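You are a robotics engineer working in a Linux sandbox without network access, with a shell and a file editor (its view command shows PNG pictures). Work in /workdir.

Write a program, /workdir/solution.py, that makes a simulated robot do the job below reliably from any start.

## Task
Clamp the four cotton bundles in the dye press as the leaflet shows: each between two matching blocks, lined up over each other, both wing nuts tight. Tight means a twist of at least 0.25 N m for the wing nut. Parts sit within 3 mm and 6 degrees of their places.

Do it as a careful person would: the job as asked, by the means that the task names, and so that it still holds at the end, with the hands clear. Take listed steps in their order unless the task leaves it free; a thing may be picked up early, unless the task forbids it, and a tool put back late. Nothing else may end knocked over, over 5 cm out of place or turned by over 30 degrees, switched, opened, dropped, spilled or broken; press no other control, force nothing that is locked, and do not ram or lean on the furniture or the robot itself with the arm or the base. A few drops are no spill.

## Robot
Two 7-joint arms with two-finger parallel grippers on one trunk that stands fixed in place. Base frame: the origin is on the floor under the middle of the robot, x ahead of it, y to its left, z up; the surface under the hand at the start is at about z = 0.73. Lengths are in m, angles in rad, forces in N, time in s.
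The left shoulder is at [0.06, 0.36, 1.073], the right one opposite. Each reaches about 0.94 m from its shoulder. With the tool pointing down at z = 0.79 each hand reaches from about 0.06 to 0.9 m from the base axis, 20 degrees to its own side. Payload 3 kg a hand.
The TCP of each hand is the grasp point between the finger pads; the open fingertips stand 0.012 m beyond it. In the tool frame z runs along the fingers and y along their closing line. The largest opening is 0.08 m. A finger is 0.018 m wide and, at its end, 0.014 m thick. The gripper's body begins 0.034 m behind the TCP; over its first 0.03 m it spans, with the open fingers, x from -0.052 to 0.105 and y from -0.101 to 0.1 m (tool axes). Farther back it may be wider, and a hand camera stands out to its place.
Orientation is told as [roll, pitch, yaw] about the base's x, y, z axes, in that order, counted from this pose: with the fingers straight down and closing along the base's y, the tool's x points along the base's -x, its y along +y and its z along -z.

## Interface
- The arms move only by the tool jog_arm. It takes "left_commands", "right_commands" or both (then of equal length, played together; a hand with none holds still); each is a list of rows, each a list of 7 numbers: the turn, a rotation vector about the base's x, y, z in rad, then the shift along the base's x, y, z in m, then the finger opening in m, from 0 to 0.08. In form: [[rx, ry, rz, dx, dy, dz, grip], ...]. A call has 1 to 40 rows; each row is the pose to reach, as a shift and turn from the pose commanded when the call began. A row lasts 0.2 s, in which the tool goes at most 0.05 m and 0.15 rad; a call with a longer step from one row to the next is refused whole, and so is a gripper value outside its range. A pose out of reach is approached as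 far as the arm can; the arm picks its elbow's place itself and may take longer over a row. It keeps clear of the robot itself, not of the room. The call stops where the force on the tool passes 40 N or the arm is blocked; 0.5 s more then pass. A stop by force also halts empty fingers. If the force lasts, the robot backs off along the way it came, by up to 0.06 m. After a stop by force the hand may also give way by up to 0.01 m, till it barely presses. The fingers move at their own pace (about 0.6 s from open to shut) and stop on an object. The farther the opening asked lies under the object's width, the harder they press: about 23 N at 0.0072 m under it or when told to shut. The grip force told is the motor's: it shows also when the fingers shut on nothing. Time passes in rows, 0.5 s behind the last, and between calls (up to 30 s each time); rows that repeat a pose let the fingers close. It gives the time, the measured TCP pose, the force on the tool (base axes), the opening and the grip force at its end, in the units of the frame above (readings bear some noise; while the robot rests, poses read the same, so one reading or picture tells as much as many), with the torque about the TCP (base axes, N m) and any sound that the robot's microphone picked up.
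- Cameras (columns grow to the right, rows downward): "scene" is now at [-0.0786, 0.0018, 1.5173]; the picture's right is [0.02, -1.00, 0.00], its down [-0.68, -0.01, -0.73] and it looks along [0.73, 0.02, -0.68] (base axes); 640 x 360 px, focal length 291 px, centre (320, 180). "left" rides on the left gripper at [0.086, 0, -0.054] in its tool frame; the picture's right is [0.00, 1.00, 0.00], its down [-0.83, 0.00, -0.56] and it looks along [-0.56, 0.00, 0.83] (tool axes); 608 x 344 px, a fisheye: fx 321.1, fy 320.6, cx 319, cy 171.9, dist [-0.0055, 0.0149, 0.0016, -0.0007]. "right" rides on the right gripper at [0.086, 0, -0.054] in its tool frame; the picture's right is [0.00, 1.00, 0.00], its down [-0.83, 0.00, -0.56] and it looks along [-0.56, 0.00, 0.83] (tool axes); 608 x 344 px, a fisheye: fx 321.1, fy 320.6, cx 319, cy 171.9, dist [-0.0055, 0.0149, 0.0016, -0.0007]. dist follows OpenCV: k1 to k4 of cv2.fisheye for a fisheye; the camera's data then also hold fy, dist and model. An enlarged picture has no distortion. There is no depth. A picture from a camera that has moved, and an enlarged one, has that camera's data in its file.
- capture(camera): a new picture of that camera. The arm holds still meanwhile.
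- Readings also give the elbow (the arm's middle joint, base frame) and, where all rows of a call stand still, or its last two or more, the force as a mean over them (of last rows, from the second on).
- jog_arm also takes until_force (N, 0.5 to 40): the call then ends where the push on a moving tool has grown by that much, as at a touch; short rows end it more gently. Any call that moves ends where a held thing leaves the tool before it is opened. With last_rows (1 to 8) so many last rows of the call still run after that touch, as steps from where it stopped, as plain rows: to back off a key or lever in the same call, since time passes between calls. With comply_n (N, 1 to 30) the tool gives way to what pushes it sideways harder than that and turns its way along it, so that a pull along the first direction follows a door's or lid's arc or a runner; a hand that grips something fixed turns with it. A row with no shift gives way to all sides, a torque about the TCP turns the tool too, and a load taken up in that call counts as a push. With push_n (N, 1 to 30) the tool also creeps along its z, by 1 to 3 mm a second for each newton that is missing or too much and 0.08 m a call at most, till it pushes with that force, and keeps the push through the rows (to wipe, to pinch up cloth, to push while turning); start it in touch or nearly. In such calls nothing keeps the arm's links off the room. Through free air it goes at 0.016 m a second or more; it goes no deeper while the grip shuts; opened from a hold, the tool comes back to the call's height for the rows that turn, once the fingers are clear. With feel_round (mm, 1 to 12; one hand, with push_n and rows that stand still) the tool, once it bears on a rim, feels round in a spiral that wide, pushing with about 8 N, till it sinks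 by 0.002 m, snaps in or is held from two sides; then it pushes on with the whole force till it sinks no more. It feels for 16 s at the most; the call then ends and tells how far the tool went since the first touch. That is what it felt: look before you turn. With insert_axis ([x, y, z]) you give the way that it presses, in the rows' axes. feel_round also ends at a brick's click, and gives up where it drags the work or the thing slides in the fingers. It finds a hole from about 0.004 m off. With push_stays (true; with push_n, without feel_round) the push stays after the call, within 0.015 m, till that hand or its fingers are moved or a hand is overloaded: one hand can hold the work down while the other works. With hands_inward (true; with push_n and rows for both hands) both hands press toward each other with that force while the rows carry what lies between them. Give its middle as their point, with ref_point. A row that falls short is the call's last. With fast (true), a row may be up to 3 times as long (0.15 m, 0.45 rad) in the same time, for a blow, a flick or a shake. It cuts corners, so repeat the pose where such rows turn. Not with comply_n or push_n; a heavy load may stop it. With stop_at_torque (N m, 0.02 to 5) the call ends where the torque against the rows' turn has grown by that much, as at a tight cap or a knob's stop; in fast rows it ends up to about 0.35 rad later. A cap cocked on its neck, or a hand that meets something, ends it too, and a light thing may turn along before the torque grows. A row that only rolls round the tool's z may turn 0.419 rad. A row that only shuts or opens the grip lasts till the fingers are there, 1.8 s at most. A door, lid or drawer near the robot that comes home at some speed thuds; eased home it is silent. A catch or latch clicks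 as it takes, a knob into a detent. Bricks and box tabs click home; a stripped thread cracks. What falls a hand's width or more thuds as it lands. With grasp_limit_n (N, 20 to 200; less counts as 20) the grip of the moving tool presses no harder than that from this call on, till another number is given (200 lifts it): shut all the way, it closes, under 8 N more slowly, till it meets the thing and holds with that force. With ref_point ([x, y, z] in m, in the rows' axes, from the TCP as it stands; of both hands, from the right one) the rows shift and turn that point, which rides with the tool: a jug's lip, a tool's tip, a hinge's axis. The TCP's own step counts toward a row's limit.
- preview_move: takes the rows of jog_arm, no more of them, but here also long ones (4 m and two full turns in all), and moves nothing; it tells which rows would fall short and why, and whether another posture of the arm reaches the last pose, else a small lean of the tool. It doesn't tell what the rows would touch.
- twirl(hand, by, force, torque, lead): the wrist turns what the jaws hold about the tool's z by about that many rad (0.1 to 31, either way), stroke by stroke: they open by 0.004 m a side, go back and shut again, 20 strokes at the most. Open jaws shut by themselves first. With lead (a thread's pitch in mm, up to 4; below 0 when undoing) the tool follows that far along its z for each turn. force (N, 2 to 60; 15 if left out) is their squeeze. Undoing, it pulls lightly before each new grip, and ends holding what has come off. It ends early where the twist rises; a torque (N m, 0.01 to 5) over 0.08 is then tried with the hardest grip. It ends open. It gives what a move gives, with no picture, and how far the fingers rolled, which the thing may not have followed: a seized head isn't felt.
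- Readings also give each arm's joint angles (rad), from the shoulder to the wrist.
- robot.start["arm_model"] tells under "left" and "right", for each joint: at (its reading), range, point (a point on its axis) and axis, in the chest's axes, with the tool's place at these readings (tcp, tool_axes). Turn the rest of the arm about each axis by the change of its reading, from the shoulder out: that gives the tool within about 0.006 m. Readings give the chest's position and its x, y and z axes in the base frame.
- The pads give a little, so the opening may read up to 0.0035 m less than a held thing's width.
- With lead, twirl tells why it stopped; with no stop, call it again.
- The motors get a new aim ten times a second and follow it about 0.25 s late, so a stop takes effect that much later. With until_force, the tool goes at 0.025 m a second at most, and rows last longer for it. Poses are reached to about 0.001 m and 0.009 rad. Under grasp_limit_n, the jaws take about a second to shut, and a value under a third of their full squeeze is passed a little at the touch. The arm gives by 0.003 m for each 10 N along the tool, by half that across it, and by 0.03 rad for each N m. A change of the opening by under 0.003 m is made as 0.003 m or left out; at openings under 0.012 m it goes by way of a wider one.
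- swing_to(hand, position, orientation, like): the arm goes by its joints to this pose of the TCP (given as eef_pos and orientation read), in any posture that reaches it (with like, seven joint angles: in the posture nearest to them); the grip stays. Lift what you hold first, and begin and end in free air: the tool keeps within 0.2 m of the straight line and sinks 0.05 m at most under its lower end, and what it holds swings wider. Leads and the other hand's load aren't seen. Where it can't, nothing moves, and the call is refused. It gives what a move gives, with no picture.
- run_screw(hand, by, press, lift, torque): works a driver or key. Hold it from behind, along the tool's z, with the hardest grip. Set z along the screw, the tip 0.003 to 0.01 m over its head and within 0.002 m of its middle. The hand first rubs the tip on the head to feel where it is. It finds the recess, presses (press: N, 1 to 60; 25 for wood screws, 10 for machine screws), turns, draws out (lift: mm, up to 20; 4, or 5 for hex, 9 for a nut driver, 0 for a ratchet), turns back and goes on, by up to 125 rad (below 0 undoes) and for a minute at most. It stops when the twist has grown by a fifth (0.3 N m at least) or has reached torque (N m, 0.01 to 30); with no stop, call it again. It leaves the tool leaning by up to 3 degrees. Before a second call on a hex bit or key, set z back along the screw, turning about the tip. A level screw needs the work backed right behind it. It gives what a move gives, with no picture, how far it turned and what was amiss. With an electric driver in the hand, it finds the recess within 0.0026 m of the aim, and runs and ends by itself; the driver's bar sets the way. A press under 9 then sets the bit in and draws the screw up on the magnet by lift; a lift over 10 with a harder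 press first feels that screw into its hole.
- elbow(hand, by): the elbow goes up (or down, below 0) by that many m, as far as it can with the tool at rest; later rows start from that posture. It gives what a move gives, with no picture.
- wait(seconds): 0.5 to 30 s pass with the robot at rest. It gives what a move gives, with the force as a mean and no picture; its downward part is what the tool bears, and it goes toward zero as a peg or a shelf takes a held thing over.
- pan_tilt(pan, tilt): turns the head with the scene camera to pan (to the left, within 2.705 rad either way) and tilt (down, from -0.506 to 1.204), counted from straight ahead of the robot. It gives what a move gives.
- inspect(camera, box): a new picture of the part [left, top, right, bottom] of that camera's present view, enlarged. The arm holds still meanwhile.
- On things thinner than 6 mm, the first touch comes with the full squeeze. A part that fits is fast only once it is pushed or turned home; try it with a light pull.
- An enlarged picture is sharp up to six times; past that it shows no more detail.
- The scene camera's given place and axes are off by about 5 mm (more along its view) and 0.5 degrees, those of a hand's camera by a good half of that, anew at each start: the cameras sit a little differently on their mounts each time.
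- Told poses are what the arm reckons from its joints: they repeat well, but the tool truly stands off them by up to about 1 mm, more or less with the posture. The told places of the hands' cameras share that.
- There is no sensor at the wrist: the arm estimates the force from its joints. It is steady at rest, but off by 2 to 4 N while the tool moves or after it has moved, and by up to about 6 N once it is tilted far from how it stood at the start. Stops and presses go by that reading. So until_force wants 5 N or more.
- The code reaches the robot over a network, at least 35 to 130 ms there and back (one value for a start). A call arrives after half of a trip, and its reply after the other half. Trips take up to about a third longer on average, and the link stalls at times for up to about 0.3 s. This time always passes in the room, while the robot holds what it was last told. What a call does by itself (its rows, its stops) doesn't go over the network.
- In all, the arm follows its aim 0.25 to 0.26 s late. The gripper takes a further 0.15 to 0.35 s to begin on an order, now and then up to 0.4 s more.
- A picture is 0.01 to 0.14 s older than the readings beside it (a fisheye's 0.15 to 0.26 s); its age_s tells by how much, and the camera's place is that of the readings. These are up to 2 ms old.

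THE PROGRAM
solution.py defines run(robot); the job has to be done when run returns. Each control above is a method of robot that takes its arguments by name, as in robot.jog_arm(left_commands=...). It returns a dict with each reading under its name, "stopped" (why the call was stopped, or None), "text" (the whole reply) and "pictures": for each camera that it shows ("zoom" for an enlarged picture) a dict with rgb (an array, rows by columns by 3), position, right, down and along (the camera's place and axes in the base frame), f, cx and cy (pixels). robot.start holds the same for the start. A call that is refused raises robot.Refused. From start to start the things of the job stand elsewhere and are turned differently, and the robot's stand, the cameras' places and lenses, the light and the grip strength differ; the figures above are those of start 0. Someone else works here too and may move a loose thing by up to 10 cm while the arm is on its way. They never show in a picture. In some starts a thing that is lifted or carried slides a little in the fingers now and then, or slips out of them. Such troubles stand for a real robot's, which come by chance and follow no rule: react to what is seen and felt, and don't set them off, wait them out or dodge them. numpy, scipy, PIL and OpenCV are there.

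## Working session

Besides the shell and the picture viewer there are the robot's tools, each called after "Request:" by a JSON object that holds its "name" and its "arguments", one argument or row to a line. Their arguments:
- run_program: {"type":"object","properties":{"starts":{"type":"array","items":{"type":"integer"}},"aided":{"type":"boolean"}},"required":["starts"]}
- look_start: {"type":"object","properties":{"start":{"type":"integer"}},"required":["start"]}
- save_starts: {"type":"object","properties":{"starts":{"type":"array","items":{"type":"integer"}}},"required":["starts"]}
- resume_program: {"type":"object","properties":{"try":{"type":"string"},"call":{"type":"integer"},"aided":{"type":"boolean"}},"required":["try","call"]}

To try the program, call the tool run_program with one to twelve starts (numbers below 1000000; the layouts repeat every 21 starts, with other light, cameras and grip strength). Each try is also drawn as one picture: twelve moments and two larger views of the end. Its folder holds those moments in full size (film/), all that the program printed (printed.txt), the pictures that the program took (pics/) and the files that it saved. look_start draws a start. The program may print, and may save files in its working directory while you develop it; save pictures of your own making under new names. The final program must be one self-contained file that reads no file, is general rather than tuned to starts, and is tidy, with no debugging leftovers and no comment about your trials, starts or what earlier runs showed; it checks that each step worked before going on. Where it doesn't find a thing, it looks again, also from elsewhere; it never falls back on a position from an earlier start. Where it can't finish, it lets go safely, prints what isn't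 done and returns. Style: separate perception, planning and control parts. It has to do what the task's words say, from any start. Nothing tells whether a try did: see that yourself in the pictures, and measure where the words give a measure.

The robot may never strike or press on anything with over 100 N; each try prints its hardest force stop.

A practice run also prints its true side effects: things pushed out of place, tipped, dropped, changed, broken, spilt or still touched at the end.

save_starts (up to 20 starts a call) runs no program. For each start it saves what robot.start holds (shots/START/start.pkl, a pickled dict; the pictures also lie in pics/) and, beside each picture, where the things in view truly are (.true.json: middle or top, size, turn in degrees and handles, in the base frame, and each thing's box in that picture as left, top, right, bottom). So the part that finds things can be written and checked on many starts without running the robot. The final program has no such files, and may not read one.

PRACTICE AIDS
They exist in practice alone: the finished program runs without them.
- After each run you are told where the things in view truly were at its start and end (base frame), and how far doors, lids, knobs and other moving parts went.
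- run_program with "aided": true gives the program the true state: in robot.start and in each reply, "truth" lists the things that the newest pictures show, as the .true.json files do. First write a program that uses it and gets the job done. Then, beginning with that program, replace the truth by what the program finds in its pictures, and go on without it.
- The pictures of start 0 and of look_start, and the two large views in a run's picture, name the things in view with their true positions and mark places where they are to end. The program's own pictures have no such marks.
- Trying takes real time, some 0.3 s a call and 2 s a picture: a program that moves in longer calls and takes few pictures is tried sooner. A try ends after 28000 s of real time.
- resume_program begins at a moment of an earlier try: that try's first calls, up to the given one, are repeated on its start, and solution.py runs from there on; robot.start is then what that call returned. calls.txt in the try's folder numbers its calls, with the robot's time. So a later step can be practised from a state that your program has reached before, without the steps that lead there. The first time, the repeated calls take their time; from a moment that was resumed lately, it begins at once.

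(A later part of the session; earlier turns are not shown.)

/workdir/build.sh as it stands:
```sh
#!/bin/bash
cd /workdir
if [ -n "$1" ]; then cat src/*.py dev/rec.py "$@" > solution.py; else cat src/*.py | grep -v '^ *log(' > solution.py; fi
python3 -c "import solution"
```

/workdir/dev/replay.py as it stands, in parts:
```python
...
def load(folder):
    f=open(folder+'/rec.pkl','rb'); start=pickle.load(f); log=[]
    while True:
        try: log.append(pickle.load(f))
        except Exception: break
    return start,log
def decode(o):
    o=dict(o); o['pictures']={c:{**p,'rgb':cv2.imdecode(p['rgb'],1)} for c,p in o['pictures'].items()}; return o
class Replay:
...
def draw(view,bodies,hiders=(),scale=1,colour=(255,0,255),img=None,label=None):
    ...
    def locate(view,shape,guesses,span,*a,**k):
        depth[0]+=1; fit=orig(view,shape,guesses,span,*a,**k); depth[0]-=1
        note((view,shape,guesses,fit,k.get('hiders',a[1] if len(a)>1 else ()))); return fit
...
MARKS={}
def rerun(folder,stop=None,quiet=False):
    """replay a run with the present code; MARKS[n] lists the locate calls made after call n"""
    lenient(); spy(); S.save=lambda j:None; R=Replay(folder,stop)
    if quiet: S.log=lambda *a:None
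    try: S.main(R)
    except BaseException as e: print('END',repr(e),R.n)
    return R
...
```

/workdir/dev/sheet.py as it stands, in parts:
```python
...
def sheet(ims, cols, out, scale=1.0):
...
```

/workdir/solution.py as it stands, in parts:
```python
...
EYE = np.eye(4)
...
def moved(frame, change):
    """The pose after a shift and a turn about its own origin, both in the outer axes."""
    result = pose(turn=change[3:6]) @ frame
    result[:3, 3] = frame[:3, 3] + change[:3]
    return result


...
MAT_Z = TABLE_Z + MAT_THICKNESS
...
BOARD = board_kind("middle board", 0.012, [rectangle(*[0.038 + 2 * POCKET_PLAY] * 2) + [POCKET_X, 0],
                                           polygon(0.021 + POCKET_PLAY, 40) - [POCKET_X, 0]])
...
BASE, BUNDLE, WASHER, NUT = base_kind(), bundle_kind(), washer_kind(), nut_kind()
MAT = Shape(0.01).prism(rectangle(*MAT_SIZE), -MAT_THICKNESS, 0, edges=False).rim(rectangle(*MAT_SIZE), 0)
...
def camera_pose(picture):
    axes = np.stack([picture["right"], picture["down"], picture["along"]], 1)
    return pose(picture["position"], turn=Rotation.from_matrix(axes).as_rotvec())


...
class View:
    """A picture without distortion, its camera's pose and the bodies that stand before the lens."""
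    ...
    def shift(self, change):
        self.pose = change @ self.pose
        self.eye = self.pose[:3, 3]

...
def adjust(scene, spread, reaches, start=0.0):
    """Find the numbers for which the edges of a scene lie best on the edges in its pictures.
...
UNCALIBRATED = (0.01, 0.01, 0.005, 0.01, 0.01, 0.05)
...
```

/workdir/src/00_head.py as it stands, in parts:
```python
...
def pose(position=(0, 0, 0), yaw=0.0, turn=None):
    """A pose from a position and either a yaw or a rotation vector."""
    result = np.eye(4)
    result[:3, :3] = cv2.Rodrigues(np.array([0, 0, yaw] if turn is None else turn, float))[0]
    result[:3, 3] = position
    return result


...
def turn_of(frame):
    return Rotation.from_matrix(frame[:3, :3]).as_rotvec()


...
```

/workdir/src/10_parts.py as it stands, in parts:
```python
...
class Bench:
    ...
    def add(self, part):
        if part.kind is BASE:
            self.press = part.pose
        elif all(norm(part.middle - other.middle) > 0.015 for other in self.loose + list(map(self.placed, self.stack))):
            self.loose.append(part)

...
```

View /workdir/runs/063_start85/film.png

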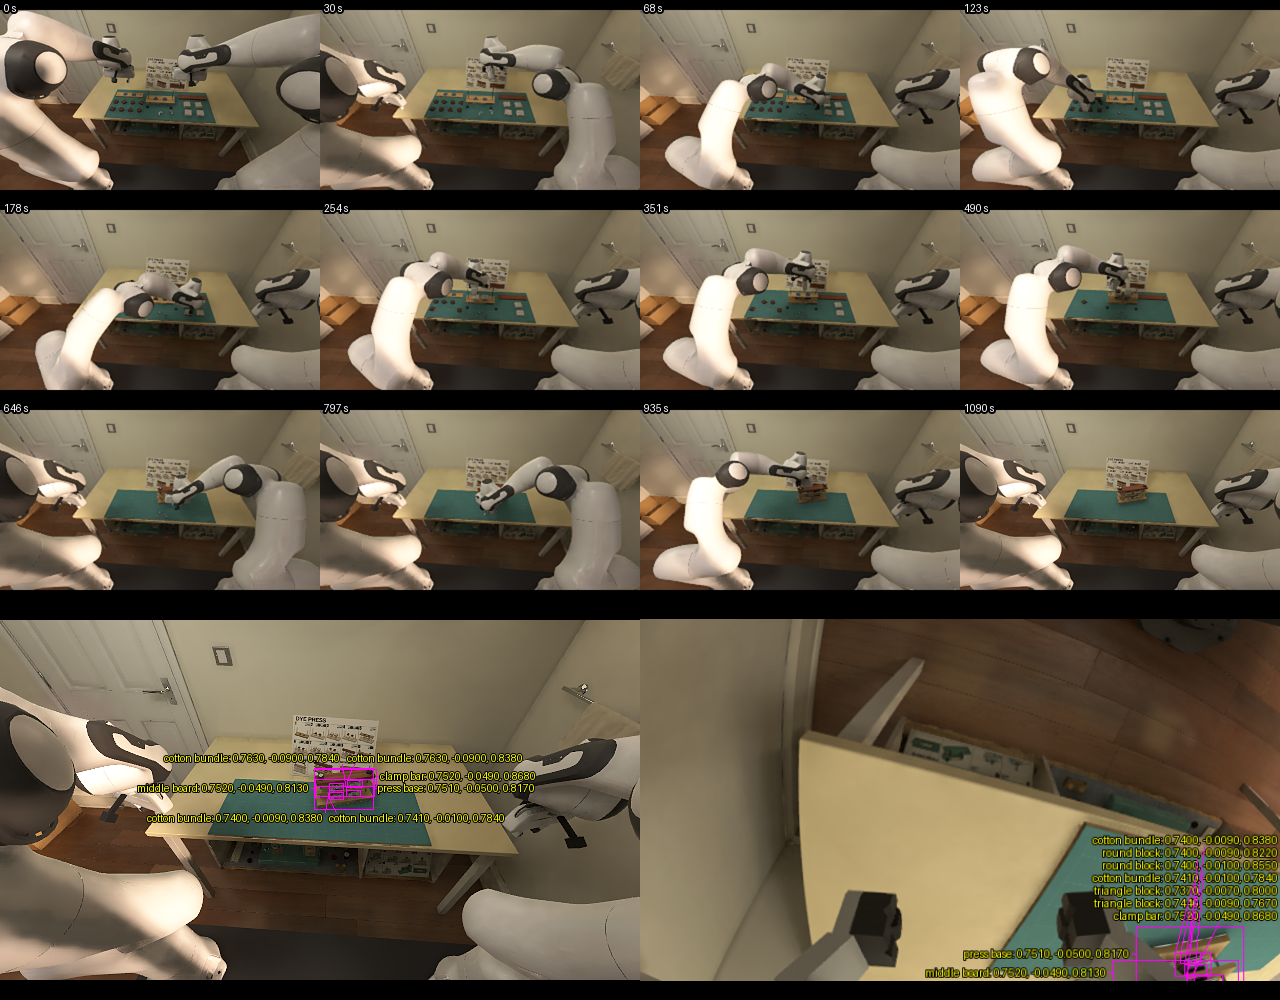

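Request:
{"name": "run_program", "arguments": {
  "starts": [10,11,12,13]
}}

```text
start 10: the program ran to its end; ended at 883 s after 589 calls; force stops 0; side effects: none; picture: runs/064_start10/film.png
truly, at the start (base frame, m): press base middle [0.791, -0.106, 0.817], turned 84.0 degrees; middle board middle [0.844, 0.217, 0.745], turned -90.0 degrees; clamp bar middle [0.922, -0.439, 0.746], turned 87.0 degrees; triangle block middle [0.658, 0.166, 0.746], turned -90.0 degrees; triangle block middle [0.748, 0.086, 0.746], turned -120.0 degrees; cotton bundle middle [0.65, -0.323, 0.748], turned -96.0 degrees; hexagon block middle [0.744, 0.322, 0.746], turned -65.0 degrees; hexagon block middle [0.654, 0.244, 0.746], turned -95.0 degrees; cotton bundle middle [0.651, -0.423, 0.748], turned -92.0 degrees; round block middle [0.744, 0.166, 0.746], turned -40.0 degrees; round block middle [0.655, 0.088, 0.746], turned -70.0 degrees; cotton bundle middle [0.745, -0.323, 0.748], turned -88.0 degrees; square block middle [0.654, 0.322, 0.746], turned -15.0 degrees; square block middle [0.744, 0.244, 0.746], turned -45.0 degrees; cotton bundle middle [0.746, -0.423, 0.748], turned -84.0 degrees; thick washer middle [0.589, 0.038, 0.743], turned 81.0 degrees
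truly, at the end (base frame, m): press base middle [0.637, -0.053, 0.82], turned 91.0 degrees; middle board middle [0.844, 0.217, 0.745], turned -90.0 degrees; clamp bar middle [0.922, -0.44, 0.746], turned 87.0 degrees; triangle block middle [0.658, 0.166, 0.746], turned -90.0 degrees; triangle block middle [0.748, 0.086, 0.746], turned -120.0 degrees; cotton bundle middle [0.65, -0.323, 0.748], turned -96.0 degrees; hexagon block middle [0.744, 0.322, 0.746], turned -65.0 degrees; hexagon block middle [0.654, 0.244, 0.746], turned -95.0 degrees; cotton bundle middle [0.651, -0.423, 0.748], turned -92.0 degrees; round block middle [0.744, 0.166, 0.746], turned -40.0 degrees; round block middle [0.587, 0.144, 0.746], turned -70.0 degrees; cotton bundle middle [0.745, -0.323, 0.748], turned -88.0 degrees; square block middle [0.654, 0.322, 0.746], turned -15.0 degrees; square block middle [0.744, 0.244, 0.746], turned -45.0 degrees; cotton bundle middle [0.746, -0.423, 0.748], turned -84.0 degrees; thick washer middle [0.588, 0.038, 0.743], turned 81.0 degrees
Looking again: the cameras don't agree on where the press is
Looking again: the cameras don't agree on where the press is
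Looking again: the arm fell short of its aim
Looking again: the wing nut isn't where it was expected
Looking again: the press isn't where it was
Looking again: the press isn't where it was
Looking again: the press isn't where it was
Looking again: the press isn't where it was
Looking again: the press isn't where it was
Not done: fitting a triangle block, fitting a hexagon block, fitting a cotton bundle, fitting a cotton bundle, fitting a triangle block, fitting a hexagon block, fitting a middle board, fitting a round block, fitting a square block, fitting a cotton bundle, fitting a cotton bundle, fitting a round block, fitting a square block, fitting a clamp bar, fitting a washer, fitting a washer, fitting a wing nut, fitting a wing nut, tightening the wing nuts.

start 11: the program ran to its end; ended at 980 s after 633 calls; force stops 0; side effects: none; picture: runs/064_start11/film.png
truly, at the start (base frame, m): press base middle [0.731, 0.016, 0.817], turned -90.0 degrees; middle board middle [0.791, 0.316, 0.745], turned -90.0 degrees; clamp bar middle [0.791, -0.284, 0.746], turned -90.0 degrees; triangle block middle [0.605, 0.265, 0.746], turned -90.0 degrees; triangle block middle [0.695, 0.185, 0.746], turned -120.0 degrees; cotton bundle middle [0.596, -0.224, 0.748], turned -96.0 degrees; hexagon block middle [0.691, 0.421, 0.746], turned -65.0 degrees; hexagon block middle [0.601, 0.343, 0.746], turned -95.0 degrees; cotton bundle middle [0.596, -0.324, 0.748], turned -92.0 degrees; round block middle [0.691, 0.265, 0.746], turned -40.0 degrees; round block middle [0.601, 0.187, 0.746], turned -70.0 degrees; cotton bundle middle [0.691, -0.224, 0.748], turned -88.0 degrees; square block middle [0.601, 0.421, 0.746], turned -15.0 degrees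; square block middle [0.691, 0.343, 0.746], turned -45.0 degrees; cotton bundle middle [0.691, -0.324, 0.748], turned -84.0 degrees; thick washer middle [0.517, 0.029, 0.743], turned -152.0 degrees
truly, at the end (base frame, m): press base middle [0.731, 0.016, 0.817], turned -90.0 degrees; middle board middle [0.731, 0.016, 0.813], turned -90.0 degrees; clamp bar middle [0.732, 0.017, 0.868], turned -90.0 degrees; triangle block middle [0.735, 0.057, 0.767], turned -90.0 degrees; triangle block middle [0.728, 0.06, 0.8], turned 30.0 degrees; cotton bundle middle [0.731, -0.026, 0.784], turned -90.0 degrees; hexagon block middle [0.73, -0.026, 0.8], turned -90.0 degrees; hexagon block middle [0.731, -0.025, 0.767], turned -90.0 degrees; cotton bundle middle [0.731, -0.026, 0.838], turned -90.0 degrees; round block middle [0.73, 0.058, 0.855], turned -40.0 degrees; round block middle [0.731, 0.058, 0.822], turned -70.0 degrees; cotton bundle middle [0.731, 0.057, 0.784], turned -90.0 degrees; square block middle [0.731, -0.026, 0.822], turned 0.0 degrees; square block middle [0.73, -0.025, 0.854], turned -90.0 degrees; cotton bundle middle [0.731, 0.057, 0.838], turned -90.0 degrees; thick washer middle [0.731, 0.124, 0.88], turned -151.0 degrees
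Done: the bundles are clamped and both wing nuts are tight.

start 12: the program ran to its end; ended at 1156 s after 734 calls; force stops 0; side effects: none; picture: runs/064_start12/film.png
truly, at the start (base frame, m): press base middle [0.732, -0.065, 0.817], turned -91.0 degrees; middle board middle [0.797, 0.234, 0.745], turned -91.0 degrees; clamp bar middle [0.787, -0.366, 0.746], turned -91.0 degrees; triangle block middle [0.61, 0.187, 0.746], turned -91.0 degrees; triangle block middle [0.698, 0.105, 0.746], turned -121.0 degrees; cotton bundle middle [0.593, -0.302, 0.748], turned -97.0 degrees; hexagon block middle [0.699, 0.341, 0.746], turned -66.0 degrees; hexagon block middle [0.608, 0.265, 0.746], turned -96.0 degrees; cotton bundle middle [0.591, -0.402, 0.748], turned -93.0 degrees; round block middle [0.696, 0.185, 0.746], turned -41.0 degrees; round block middle [0.605, 0.109, 0.746], turned -71.0 degrees; cotton bundle middle [0.688, -0.304, 0.748], turned -89.0 degrees; square block middle [0.609, 0.343, 0.746], turned -16.0 degrees; square block middle [0.698, 0.263, 0.746], turned -46.0 degrees; cotton bundle middle [0.686, -0.404, 0.748], turned -85.0 degrees; thick washer middle [0.545, -0.19, 0.743], turned 62.0 degrees
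truly, at the end (base frame, m): press base middle [0.711, -0.03, 0.817], turned -92.0 degrees; middle board middle [0.711, -0.03, 0.813], turned -92.0 degrees; clamp bar middle [0.711, -0.03, 0.868], turned -92.0 degrees; triangle block middle [0.718, 0.012, 0.8], turned -93.0 degrees; triangle block middle [0.717, 0.012, 0.767], turned -93.0 degrees; cotton bundle middle [0.709, -0.071, 0.784], turned -93.0 degrees; hexagon block middle [0.709, -0.071, 0.8], turned -93.0 degrees; hexagon block middle [0.709, -0.072, 0.767], turned -92.0 degrees; cotton bundle middle [0.714, 0.012, 0.838], turned -92.0 degrees; round block middle [0.713, 0.012, 0.855], turned -43.0 degrees; round block middle [0.713, 0.012, 0.822], turned -73.0 degrees; cotton bundle middle [0.713, 0.012, 0.784], turned -92.0 degrees; square block middle [0.71, -0.072, 0.822], turned -3.0 degrees; square block middle [0.709, -0.072, 0.854], turned -2.0 degrees; cotton bundle middle [0.709, -0.071, 0.838], turned -93.0 degrees; thick washer middle [0.706, -0.137, 0.879], turned 59.0 degrees
Looking again: stopped in row 4 (right hand): the held thing left the tool; the commanded pose is now the measured one
Done: the bundles are clamped and both wing nuts are tight.

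start 13: the program ran to its end; ended at 1270 s after 789 calls; force stops 0; side effects: none; picture: runs/064_start13/film.png
truly, at the start (base frame, m): press base middle [0.828, -0.014, 0.817], turned -89.0 degrees; middle board middle [0.883, 0.287, 0.745], turned -89.0 degrees; clamp bar middle [0.893, -0.313, 0.746], turned -89.0 degrees; triangle block middle [0.698, 0.232, 0.746], turned -89.0 degrees; triangle block middle [0.788, 0.154, 0.746], turned -119.0 degrees; cotton bundle middle [0.697, -0.257, 0.748], turned -95.0 degrees; hexagon block middle [0.781, 0.39, 0.746], turned -64.0 degrees; hexagon block middle [0.692, 0.31, 0.746], turned -94.0 degrees; cotton bundle middle [0.698, -0.357, 0.748], turned -91.0 degrees; round block middle [0.784, 0.234, 0.746], turned -39.0 degrees; round block middle [0.695, 0.154, 0.746], turned -69.0 degrees; cotton bundle middle [0.792, -0.255, 0.748], turned -87.0 degrees; square block middle [0.691, 0.388, 0.746], turned -14.0 degrees; square block middle [0.782, 0.312, 0.746], turned -44.0 degrees; cotton bundle middle [0.793, -0.355, 0.748], turned -83.0 degrees; thick washer middle [0.71, 0.039, 0.743], turned -32.0 degrees
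truly, at the end (base frame, m): press base middle [0.702, -0.048, 0.817], turned -91.0 degrees; middle board middle [0.701, -0.048, 0.813], turned -90.0 degrees; clamp bar middle [0.702, -0.048, 0.868], turned -90.0 degrees; triangle block middle [0.706, -0.006, 0.767], turned -90.0 degrees; triangle block middle [0.706, -0.006, 0.8], turned -90.0 degrees; cotton bundle middle [0.702, -0.005, 0.784], turned -90.0 degrees; hexagon block middle [0.701, -0.089, 0.8], turned -90.0 degrees; hexagon block middle [0.702, -0.089, 0.767], turned -91.0 degrees; cotton bundle middle [0.702, -0.007, 0.838], turned -90.0 degrees; round block middle [0.703, -0.005, 0.855], turned -40.0 degrees; round block middle [0.702, -0.005, 0.822], turned -72.0 degrees; cotton bundle middle [0.702, -0.09, 0.784], turned -90.0 degrees; square block middle [0.702, -0.089, 0.854], turned 0.0 degrees; square block middle [0.701, -0.089, 0.821], turned 0.0 degrees; cotton bundle middle [0.702, -0.09, 0.838], turned -90.0 degrees; thick washer middle [0.703, 0.06, 0.88], turned -33.0 degrees
Looking again: stopped in row 11 (right hand): the held thing left the tool; the commanded pose is now the measured one
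Done: the bundles are clamped and both wing nuts are tight.
```

View /workdir/runs/064_start10/film.png

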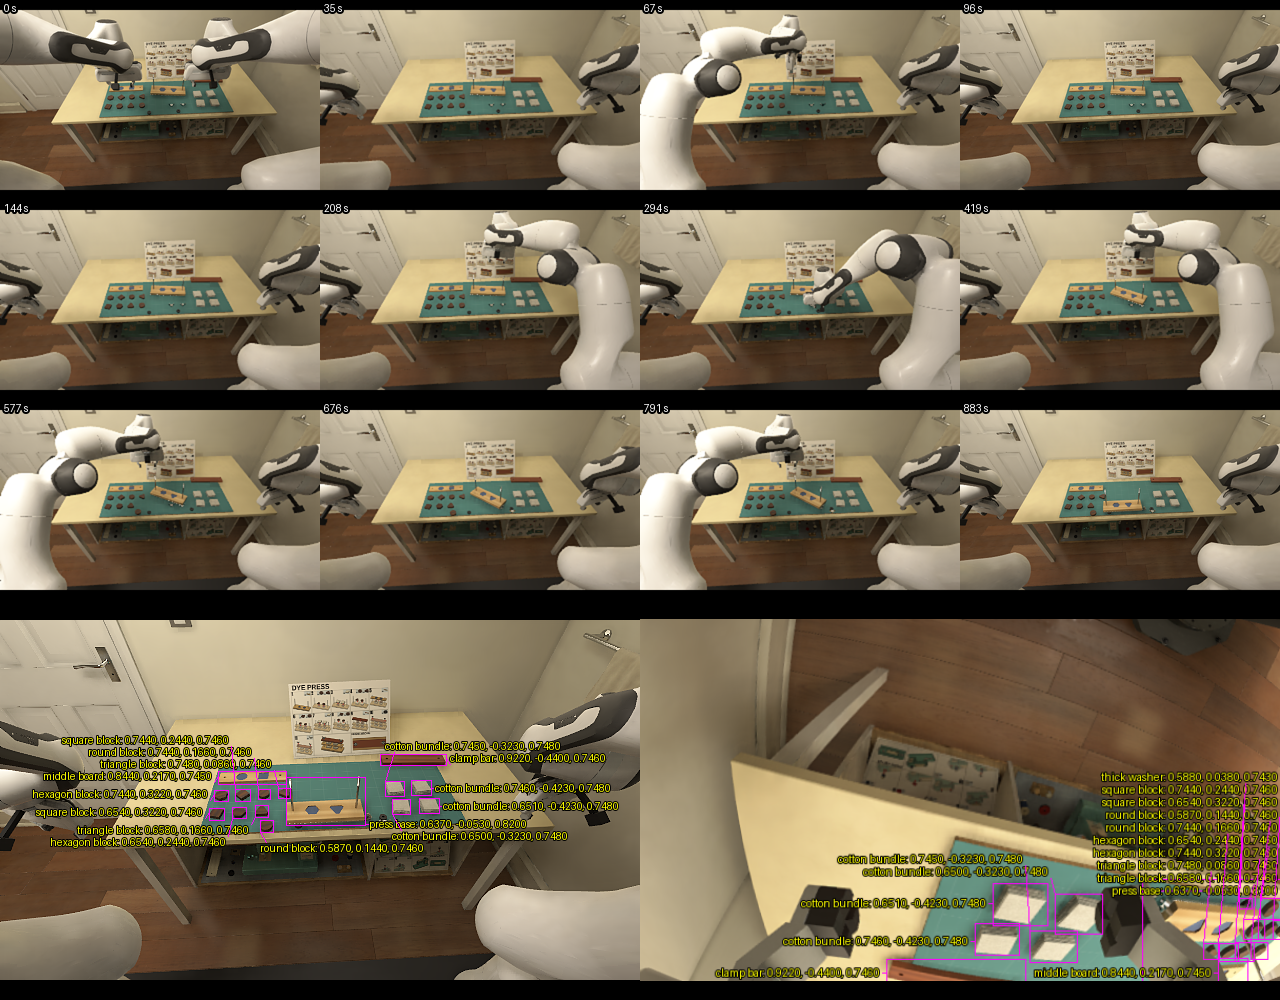

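```bash
cd /workdir; cp solution.py dev/final_v1.py; head -c 600 runs/064_start10/calls.txt; echo; ls runs/064_start10/pics | grep png | tr '\n' ' ' | sed 's/_zoom.png//g' | head -c 1500; cat runs/064_start10/pics/007_zoom.json | head -c 600; cat dev/sheet.py
```

```text
1 3.0 s jog_arm
2 4.7 s swing_to
3 7.4 s jog_arm
4 8.9 s swing_to
5 9.0 s capture
6 9.2 s inspect
7 9.4 s inspect
8 9.7 s inspect
9 13.2 s jog_arm
10 14.4 s wait
11 14.6 s inspect
12 14.8 s inspect
13 18.2 s jog_arm
14 19.1 s swing_to
15 23.4 s jog_arm
16 24.7 s wait
17 24.9 s inspect
18 28.6 s jog_arm
19 29.8 s wait
20 30.0 s inspect
21 30.2 s inspect
22 34.6 s jog_arm
23 36.0 s swing_to
24 39.8 s jog_arm
25 41.0 s wait
26 41.1 s inspect
27 44.9 s jog_arm
28 46.1 s wait
29 46.3 s inspect
30 46.6 s inspect
31 50.3 s jog_arm
32 51.6 s swing_to
33 51.7 s inspect
34 52.4 s capture
35 52.6 s inspe
000_left.png 000_right.png 000_scene.png 006_scene.png 007 008 009 013 014 020 024 025 032 036 037 041 042_scene.png 043 044 045 049 050 056 060 061 068 072 073 077 078_scene.png 079 080 081 085 086 092 096 097 103 106 107 111 112 113 114 115 116 117 118 119 120 121 123 126 130 136 137 138 139 140 141 142 143 146 152 153 157 163 164 167 173 174 177 178 179 180 181 182 184 190 191 192 193 194 195 196 197 198 199 200 201 202 203 204 205 209 213 218 222 229 235 240 244 251 266 267 271 272 273 274 277 278 281 287 288 289 290 293 298 299 303 308 309 312 318 319 322 323 324 325 326 327 328 334 335 336 337 338 339 340 341 342 343 344 345 346 347 350 351 357 362 363 366 367 368 369 370 372 375 378 383 384 385 386 387 390 396 397 400 405 406 409 415 416 419 420 421 426 427 428 429 430 431 432 433 434 435 437 438 439 442 443 446 451 456 462 465 470 474 481 494 495 501 502 505 506 507 510 513 518 519 520 521 522 525 526 527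 528 530 531 532 533 534 535 536 541 542 543 544 545 546 547 548 549 550 551 552 555 561 562 565 570 571 574 575 576 577 578 579 585 586 587 588 589 590 591 592 593 594 595 596 597 598 599 602 620 621 626 627 632 633 639 640 {"position": [-0.0794, -0.0039, 1.516], "right": [-0.0466, -0.9989, 0.0], "down": [-0.6934, 0.0323, -0.7198], "along": [0.7191, -0.0336, -0.6941], "f": 702.2, "cx": 286.8, "cy": 181.2, "age_s": 0.052}import sys, cv2, numpy as np
def sheet(ims, cols, out, scale=1.0):
    ims=[cv2.imread(i) if isinstance(i,str) else i for i in ims]
    h=max(i.shape[0] for i in ims); w=max(i.shape[1] for i in ims)
    rows=(len(ims)+cols-1)//cols
    S=np.zeros((rows*h,cols*w,3),np.uint8)
    for k,i in enumerate(ims):
        S[(k//cols)*h:(k//cols)*h+i.shape[0],(k%cols)*w:(k%cols)*w+i.shape[1]]=i
    if scale!=1: S=cv2.resize(S,None,fx=scale,fy=scale,interpolation=cv2.INTER_AREA if scale<1 else cv2.INTER_CUBIC)
    cv2.imwrite(out,S)
if __name__=='__main__':
    sheet(sys.argv[3:], int(sys.argv[2]), sys.argv[1])
```

```bash
cd /workdir && cat > dev/t_short.py <<'EOF'
MOST_SETBACKS=3
STOP=lambda job:True
EOF
./build.sh dev/t_short.py; cd runs/064_start10/pics; python3 /workdir/dev/sheet.py /tmp/s.png 3 008_zoom.png 009_zoom.png 041_zoom.png 013_zoom.png 020_zoom.png 024_zoom.png 032_zoom.png 036_zoom.png 640_zoom.png; python3 -c "
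import cv2; i=cv2.imread('/tmp/s.png'); cv2.imwrite('/tmp/s.png',cv2.resize(i,None,fx=.7,fy=.7,interpolation=cv2.INTER_AREA))"
```

```text
(no output)
```

View /tmp/s.png

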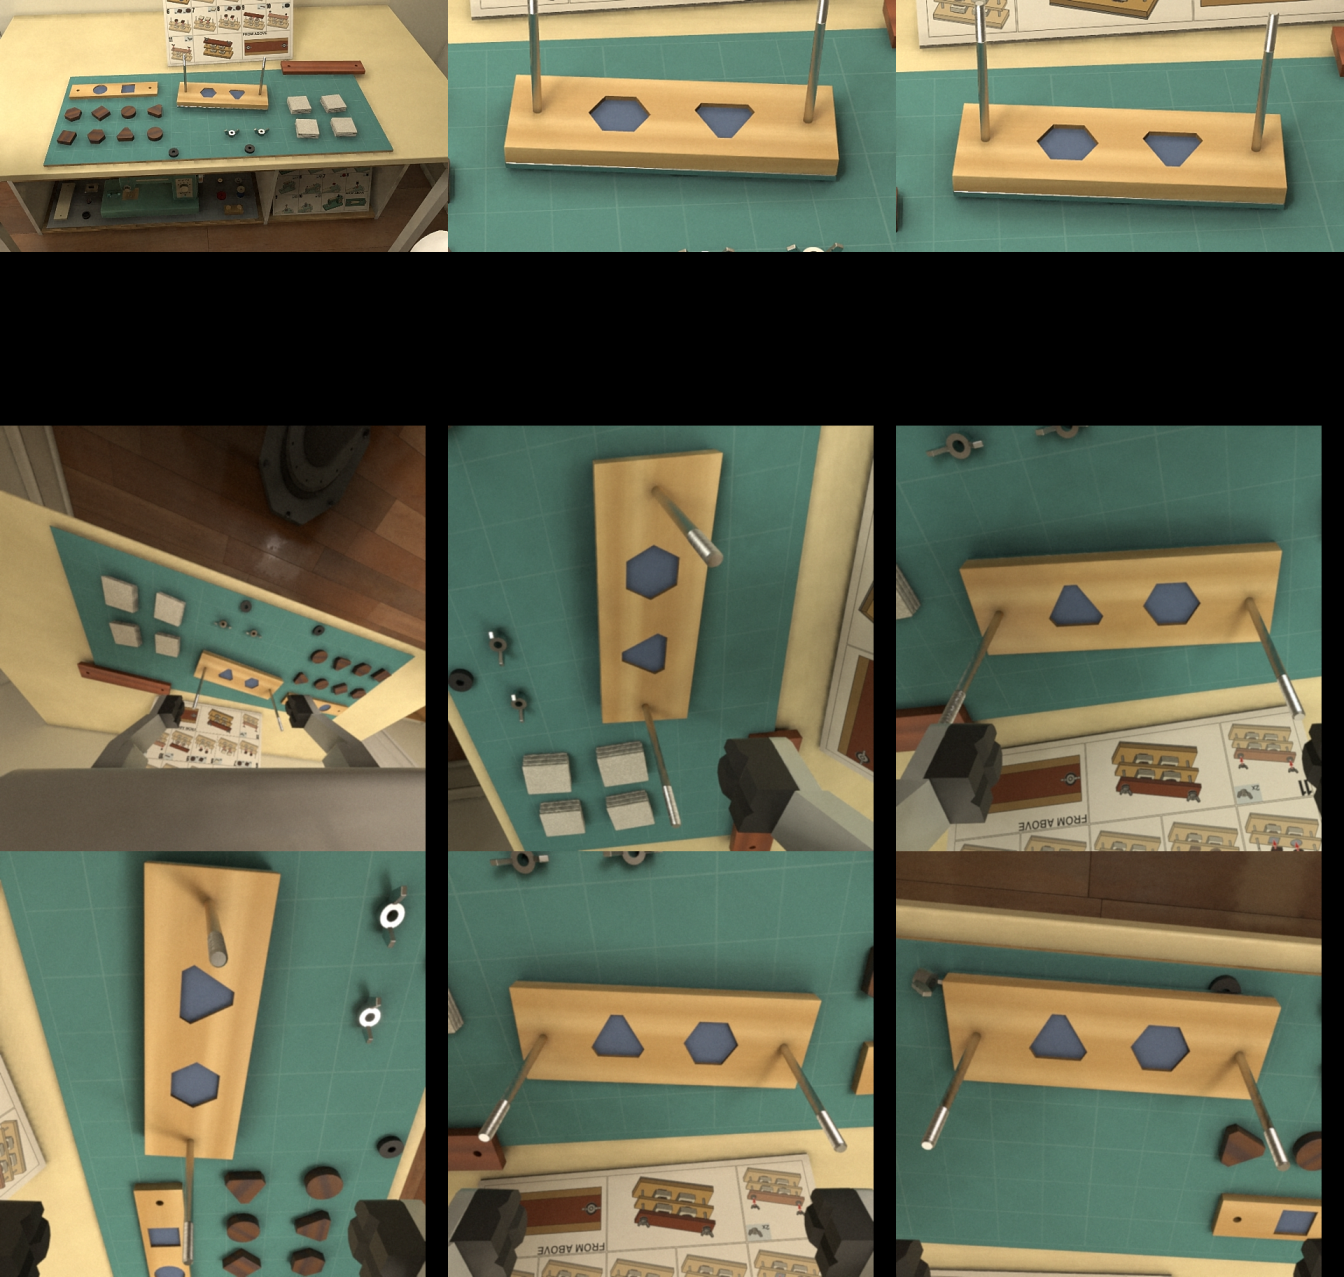

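Request:
{"name": "run_program", "arguments": {
  "starts": [10]
}}

```text
start 10: the program ran to its end; ended at 169 s after 124 calls; force stops 0; side effects: none; picture: runs/065_start10/film.png
truly, at the start (base frame, m): press base middle [0.791, -0.106, 0.817], turned 84.0 degrees; middle board middle [0.844, 0.217, 0.745], turned -90.0 degrees; clamp bar middle [0.922, -0.439, 0.746], turned 87.0 degrees; triangle block middle [0.658, 0.166, 0.746], turned -90.0 degrees; triangle block middle [0.748, 0.086, 0.746], turned -120.0 degrees; cotton bundle middle [0.65, -0.323, 0.748], turned -96.0 degrees; hexagon block middle [0.744, 0.322, 0.746], turned -65.0 degrees; hexagon block middle [0.654, 0.244, 0.746], turned -95.0 degrees; cotton bundle middle [0.651, -0.423, 0.748], turned -92.0 degrees; round block middle [0.744, 0.166, 0.746], turned -40.0 degrees; round block middle [0.655, 0.088, 0.746], turned -70.0 degrees; cotton bundle middle [0.745, -0.323, 0.748], turned -88.0 degrees; square block middle [0.654, 0.322, 0.746], turned -15.0 degrees; square block middle [0.744, 0.244, 0.746], turned -45.0 degrees; cotton bundle middle [0.746, -0.423, 0.748], turned -84.0 degrees; thick washer middle [0.589, 0.038, 0.743], turned 81.0 degrees
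truly, at the end (base frame, m): press base middle [0.791, -0.106, 0.817], turned 84.0 degrees; middle board middle [0.844, 0.217, 0.745], turned -90.0 degrees; clamp bar middle [0.922, -0.439, 0.746], turned 87.0 degrees; triangle block middle [0.658, 0.166, 0.746], turned -90.0 degrees; triangle block middle [0.748, 0.086, 0.746], turned -120.0 degrees; cotton bundle middle [0.65, -0.323, 0.748], turned -96.0 degrees; hexagon block middle [0.744, 0.322, 0.746], turned -65.0 degrees; hexagon block middle [0.654, 0.244, 0.746], turned -95.0 degrees; cotton bundle middle [0.651, -0.423, 0.748], turned -92.0 degrees; round block middle [0.744, 0.166, 0.746], turned -40.0 degrees; round block middle [0.655, 0.088, 0.746], turned -70.0 degrees; cotton bundle middle [0.745, -0.323, 0.748], turned -88.0 degrees; square block middle [0.654, 0.322, 0.746], turned -15.0 degrees; square block middle [0.744, 0.244, 0.746], turned -45.0 degrees; cotton bundle middle [0.746, -0.423, 0.748], turned -84.0 degrees; thick washer middle [0.589, 0.038, 0.743], turned 81.0 degrees
halted at 0
cpu 37
```

```bash
cd /workdir && cut -c1-150 runs/065_start10/log.txt | grep -v -E 'block|bundle [01]'
```

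```text
8 missing ['press base']
12 right press base 0.94/557 [791.2 -106.2 739.0] [-0.0 -0.0 83.6]
33 calibration [60.1 89.8 96.5 94.4 94.8 97.4 99.0 75.5]
35 scene middle board 0.79/446 [845.2 224.9 739.0] [0.0 -0.0 -89.9]
43 scene washer 0.96/89 [586.7 43.3 739.0] [0.0 -0.0 0.0]
44 scene washer 0.92/89 [588.9 -158.1 739.0] [-0.0 -0.0 0.0]
44 scene wing nut 0.90/161 [643.5 -116.0 739.0] [0.0 0.0 90.0]
44 scene wing nut 0.89/161 [643.6 -197.8 739.0] [0.0 0.0 90.2]
44 missing ['clamp bar']
47 missing ['clamp bar']
50 missing ['clamp bar']
58 missing ['clamp bar']
64 missing ['clamp bar']
70 stray 0.53/248 [0.0 0.0 0.0] [0.0 -0.0 0.0]
70 missing ['clamp bar']
73 missing ['clamp bar']
79 stray 0.59/271 [0.0 0.0 0.0] [-0.0 -0.0 0.0]
79 missing ['clamp bar']
82 missing ['clamp bar']
88 stray 0.64/324 [0.0 0.0 0.0] [-0.0 0.0 0.0]
88 missing ['clamp bar']
93 right washer 0.78/90 [865.0 144.2 752.0] [71.1 71.1 68.3]
98 right wing nut 0.76/37 [773.1 47.5 739.0] [0.0 0.0 101.6]
115 left wing nut 0.76/54 [746.7 -398.4 746.8] [82.4 57.0 53.5]
116 left wing nut 0.69/32 [734.9 -426.5 746.8] [72.4 -67.0 -62.7]
119 left washer 1.00/90 [591.7 -158.5 739.0] [0.0 -0.0 0.0]
120 stray 0.60/97 [0.0 0.0 0.0] [0.0 -0.0 0.0]
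120 stray 0.43/369 [0.0 0.0 0.0] [0.0 -0.0 0.0]
120 stray 0.51/248 [0.0 0.0 0.0] [-0.0 -0.0 -0.0]
120 missing ['cotton bundle', 'middle board', 'clamp bar']
```

```bash
cd /workdir && cat > /tmp/d.py <<'EOF'
import sys
sys.path.insert(0,'/workdir/dev')
from replay import *
R=rerun('runs/065_start10',stop=9,quiet=True)
ims=[]
for n in (6,8):
    for v,sh,g,f,h in MARKS[n][:2]: print(n,f.support,f.shown,f.pose[:3,3],np.degrees(S.turn_of(f.pose)),g[2][:3,3])
    v,sh,g,f,h=MARKS[n][0]
    ims.append(draw(v,[(sh,f.pose)],h,scale=2))
sheet(ims,1,'/tmp/s.png')
EOF
python3 /tmp/d.py
```

```text
END End('end of log') 9
6 0.6814516129032258 248 [ 0.7331 -0.1007  0.7374] [-0.3152 -0.4919  0.1831] [ 0.7608 -0.0889  0.739 ]
8 0.5178571428571429 504 [ 0.8103 -0.1123  0.739 ] [-0.      0.     84.1211] [ 0.8184 -0.1095  0.739 ]
```

View /tmp/s.png

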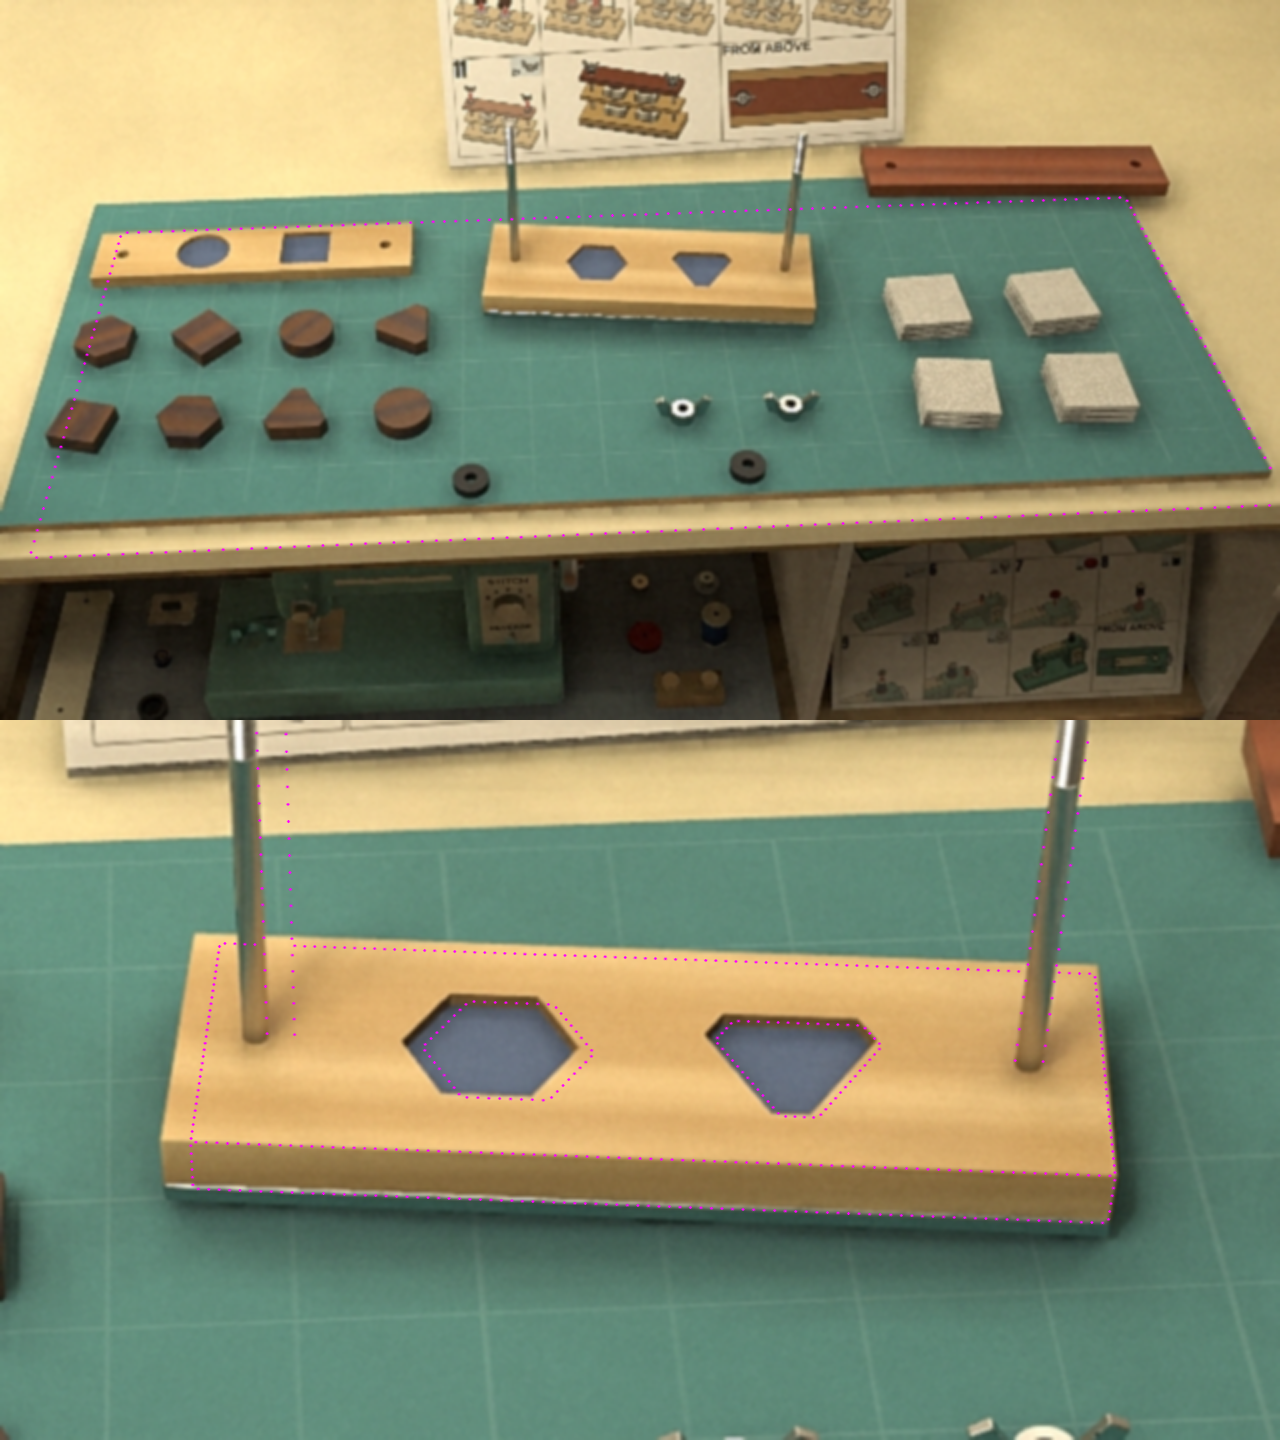

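```bash
cd /workdir && cat dev/lights.py | head -30; cat > /tmp/d.py <<'EOF'
import sys,glob,gzip,pickle,re
sys.path.insert(0,'/workdir/dev')
from replay import *
np.set_printoptions(precision=1)
seen=set()
for d in sorted(glob.glob('runs/*_start*')):
    s=d.split('start')[1]; ps=glob.glob(d+'/state_*.pkl')
    if s in seen or not ps: continue
    try: st=pickle.load(gzip.open(ps[0]))
    except Exception: continue
    if 'corr' not in st or 'scene' not in st['corr']: continue
    seen.add(s); print(s,*[(st['corr'][c][:3,3]*1000) for c in ('scene','left','right')],np.degrees(S.turn_of(st['corr']['scene'])),'%.0f'%st['lenses']['scene']['f'])
EOF
python3 /tmp/d.py
```

```text
import sys,glob,json; sys.path.insert(0,'dev')
from replay import *
def views():
    for s in sorted(int(d.split('/')[1]) for d in glob.glob('shots/*')):
        st=pickle.load(open('shots/%d/start.pkl'%s,'rb')); th=json.load(open('shots/%d/pics/000_scene.true.json'%s))
        th=th if isinstance(th,list) else th.get('things') or list(th.values())[0]
        yield s,st,th
if __name__=='__main__':
  out=[]
  for s,st,th in views():
    p=st['pictures']['scene']; v=S.View(p,S.camera_pose(p)); t=S.tints(v.rgb)
    base=[x for x in th if x['name']=='press base']
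    if not base: print(s,'no base'); continue
    B=np.array(base[0]['centre']); pts=S.grid(np.linspace(-.2,.1,40)+B[0],np.linspace(-.4,.4,80)+B[1],[S.MAT_Z]).reshape(-1,3)
    m=S.tints(S.sample(v.rgb,v.project(pts[None]))).reshape(-1,3); m=m[m[:,0]<np.percentile(m[:,0],45)]; g=np.median(m,0)
    def tint(name,dz): 
        c=[np.array(x['centre'])+[0,0,dz] for x in th if name in x['name']]
        return np.median(S.tints(S.sample(v.rgb,v.project(np.array(c)[None]))).reshape(-1,3),0) if c else np.zeros(3)
    r=S.find_mat(v); b=tint('cotton',0.009); k=tint('block',0.007)
    out.append((g[0],'%d mat %.2f %.2f %.1f cot %+.2f blk %+.2f %+.1f all %.2f %s'%(s,*g,b[0]-g[0],k[0]-g[0],k[2]-g[2],np.median(t[...,0]),'none' if r is None else np.round((r[:2,3]-B[:2])*1000))))
  out.sort()
  for i,(_,l) in enumerate(out):
    if i<4 or i>len(out)-10 or 'none' in l: print(l)
8 [-3.1  2.9 -0.3] [ 2.3 -2.4  1.1] [0.6 0.7 1.7] [ 0.1 -0.1 -0.2] 272
1 [-0.9 -4.4 -0.4] [-1.9 -2.1 -1.8] [ 1.4  1.3 -4.6] [-0.2 -0.4  0. ] 225
0 [0.2 1.4 0.1] [1.  1.8 0.8] [0.1 2.3 2.1] [0.  0.  0.3] 291
2 [-4.   2.6 -4.2] [-1.8  1.1  1.4] [ 1.7  2.1 -6.5] [ 0.1 -0.4  0.1] 219
5 [ 2.5  3.8 -0.5] [-2.7 -1.2  4.4] [ 1.  -1.1  1.9] [-0.   0.1  0.2] 300
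23 [ -0.5 -12.4  -1.8] [ 1.6 -0.5 -7. ] [-2.5  1.7 -0.4] [-0.2 -0.1  0. ] 250
29 [ -0.9 -14.5 -10.7] [-1.7  0.4 -2.5] [2.5 1.3 1.7] [-0.6 -0.1  0.2] 223
3 [ -1.    5.2 -15.8] [-0.8  0.2 -2.1] [0.4 0.5 4.4] [ 0.  -0.3  0.4] 224
4 [ 5.2 -2.3  0.6] [ 0.7 -0.7  2.6] [-2.4  0.3  0.2] [-0.1  0.1  0.1] 244
6 [ -1.1 -12.   -8.6] [-3.2 -3.1  4.1] [ 1.5 -3.3  1. ] [-0.4 -0.1  0.2] 217
7 [ 0.6  3.2 -0.6] [ 2.4 -3.4  2. ] [ 2.3 -0.5 -0.9] [ 0.1 -0.3 -0.5] 283
9 [-1.1 -4.  -2.6] [ 0.7  0.3 -3.6] [2.4 1.2 5.9] [-0.  -0.1  0. ] 284
42 [-2.9  4.2  5.8] [-2.  -0.4  3. ] [-0.9 -1.6  6.1] [-0.4  0.3  0.3] 250
43 [  3.1 -14.5 -16.3] [-2.7 -3.7  1.3] [-2.4  3.1 -1.8] [-0.6  0.  -0.4] 296
44 [-2.8  2.5 -1.7] [-1.2  1.   0.1] [-1.  -1.  -2.3] [-0.1  0.4 -0.1] 215
45 [  0.5 -12.4   5.3] [-0.9 -0.9 -0.8] [ 2.2 -0.7  2.6] [-0.3  0.1 -0.1] 265
46 [ 0.6 -4.2  2.8] [-1.9 -1.   0.5] [-3.5  0.   6.1] [0.  0.4 0.4] 216
47 [  3.4 -11.5   2.4] [-0.1 -3.  -2.8] [ 1.4  1.7 -3. ] [-0.3  0.1  0.4] 278
48 [6.8 2.2 4.7] [-3.6 -3.   0.9] [ 2.3  1.5 -0.5] [0.1 0.1 0.5] 252
49 [-4.5 -9.   0.3] [-1.3 -2.3  4.6] [0.8 0.2 0.6] [-0.1 -0.5 -0.2] 285
64 [ -0.5 -12.1  -0.9] [ 2.1 -3.5 -0.3] [-0.2 -0.1  2.4] [-0.2  0.4 -0. ] 239
65 [  4.1 -11.3  -5.4] [-2.   0.3 -4.6] [-1.7 -0.5 -2.8] [-0.5  0.1  0.3] 252
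67 [4.6 0.5 7.5] [-0.5  0.1  4.7] [-0.6  2.2 -8.2] [-0.5 -0.1 -0.3] 275
72 [-1.2  0.2  9.3] [-5.1  0.8 -4.2] [-1.5  1.5 -0.3] [-0.1 -0.3 -0.3] 277
85 [-1.2 -2.9  1.8] [-2.9 -2.8 -1.9] [-0.4  1.7  4.9] [-0.   0.2 -0.1] 240
91 [ 0.7  1.9 -4.5] [-0.7 -2.9 -4.6] [-0.1 -0.8  2. ] [-0.2  0.  -0.3] 220
10 [-2.2 -9.6  0.2] [-5.4  1.9 -3.1] [-0.3  1.7  0.8] [-1.1 -0.1  0.4] 296
```

```bash
cd /workdir && cat > /tmp/d.py <<'EOF'
import sys
sys.path.insert(0,'/workdir/dev')
from replay import *
from solution import *
start,L=load('runs/065_start10')
pics=[decode(L[i][2])['pictures']['zoom'] for i in (5,7,32)]
print([L[i][1] for i in (5,7,32)],[(p['f'],p['cx'],p['cy']) for p in pics],{k:v for k,v in start['pictures']['scene'].items() if k!='rgb'})
P=pose((0.7912,-0.1062,MAT_Z),np.radians(83.6)); M=pose((0.749,-0.083,MAT_Z),0); B=pose((0.844,0.217,MAT_Z),-np.pi/2)
for k,dz in ((1,0),(1.03,0),(1,0.035),(1.015,0.017)):
    vs=[View({**p,'f':p['f']*k},camera_pose(p)@pose((0,0,dz))) for p in pics]
    f=locate(vs[2],BASE.shape,[P],0.03,UNCALIBRATED); ch=P@inv(f.pose)
    for v in vs: v.shift(pose((P-f.pose)[:3,3]))
    def scene(n):
        C=lambda v:v.pose@inv(v.pose@moved(EYE,n[:6]))
        return [(vs[0],MAT,C(vs[0])@moved(M,n[6:]),()),(vs[0],BOARD.shape,C(vs[0])@B,()),(vs[2],BASE.shape,C(vs[2])@P,())]
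    n,fits=adjust(scene,(0.02,)*3+(0.02,)*3+(0.01,0.01,0,0,0,0.05),(0.005,0.003,0.002,0.001,0.001))
    T=inv(camera_pose(pics[0]))@vs[0].pose@moved(EYE,n[:6])
    print(k,dz,'%.2f'%f.support,[round(f.support,2) for f in fits],T[:3,3]*1000,np.degrees(turn_of(T)),n[6:8]*1000)
EOF
python3 /tmp/d.py
```

```text
[{'camera': 'scene', 'box': [199, 140, 469, 219]}, {'camera': 'scene', 'box': [290, 135, 382, 188]}, {'camera': 'scene', 'box': [290, 129, 382, 182]}] [(702.2, 286.8, 181.2), (2012.3, 211.3, 305.7), (2012.3, 211.3, 346.4)] {'position': array([-0.0794, -0.004 ,  1.516 ]), 'right': array([-0.0462, -0.9989,  0.    ]), 'down': array([-0.6934,  0.0321, -0.7198]), 'along': array([ 0.7191, -0.0333, -0.6942]), 'f': 296.2, 'cx': 320.0, 'cy': 180.0, 'age_s': 0.051}
1 0 0.75 [0.87, 0.76, 0.76] [ -0.8935 -16.1633   0.8577] [-1.4767 -0.0999  0.3078] [-0.8556 -6.1005]
1.03 0 0.98 [0.95, 1.0, 0.97] [  2.6933   4.3058 -10.6189] [-0.3891 -0.1145  0.2958] [-0.1931 -0.3157]
1 0.035 0.99 [0.95, 1.0, 0.98] [ 1.5306  2.614  22.4836] [-0.489  -0.0577  0.2995] [ 0.4    -0.5344]
1.015 0.017 0.98 [0.95, 1.0, 0.98] [2.0486 3.5339 5.9147] [-0.4347 -0.0834  0.297 ] [ 0.0902 -0.4193]
```

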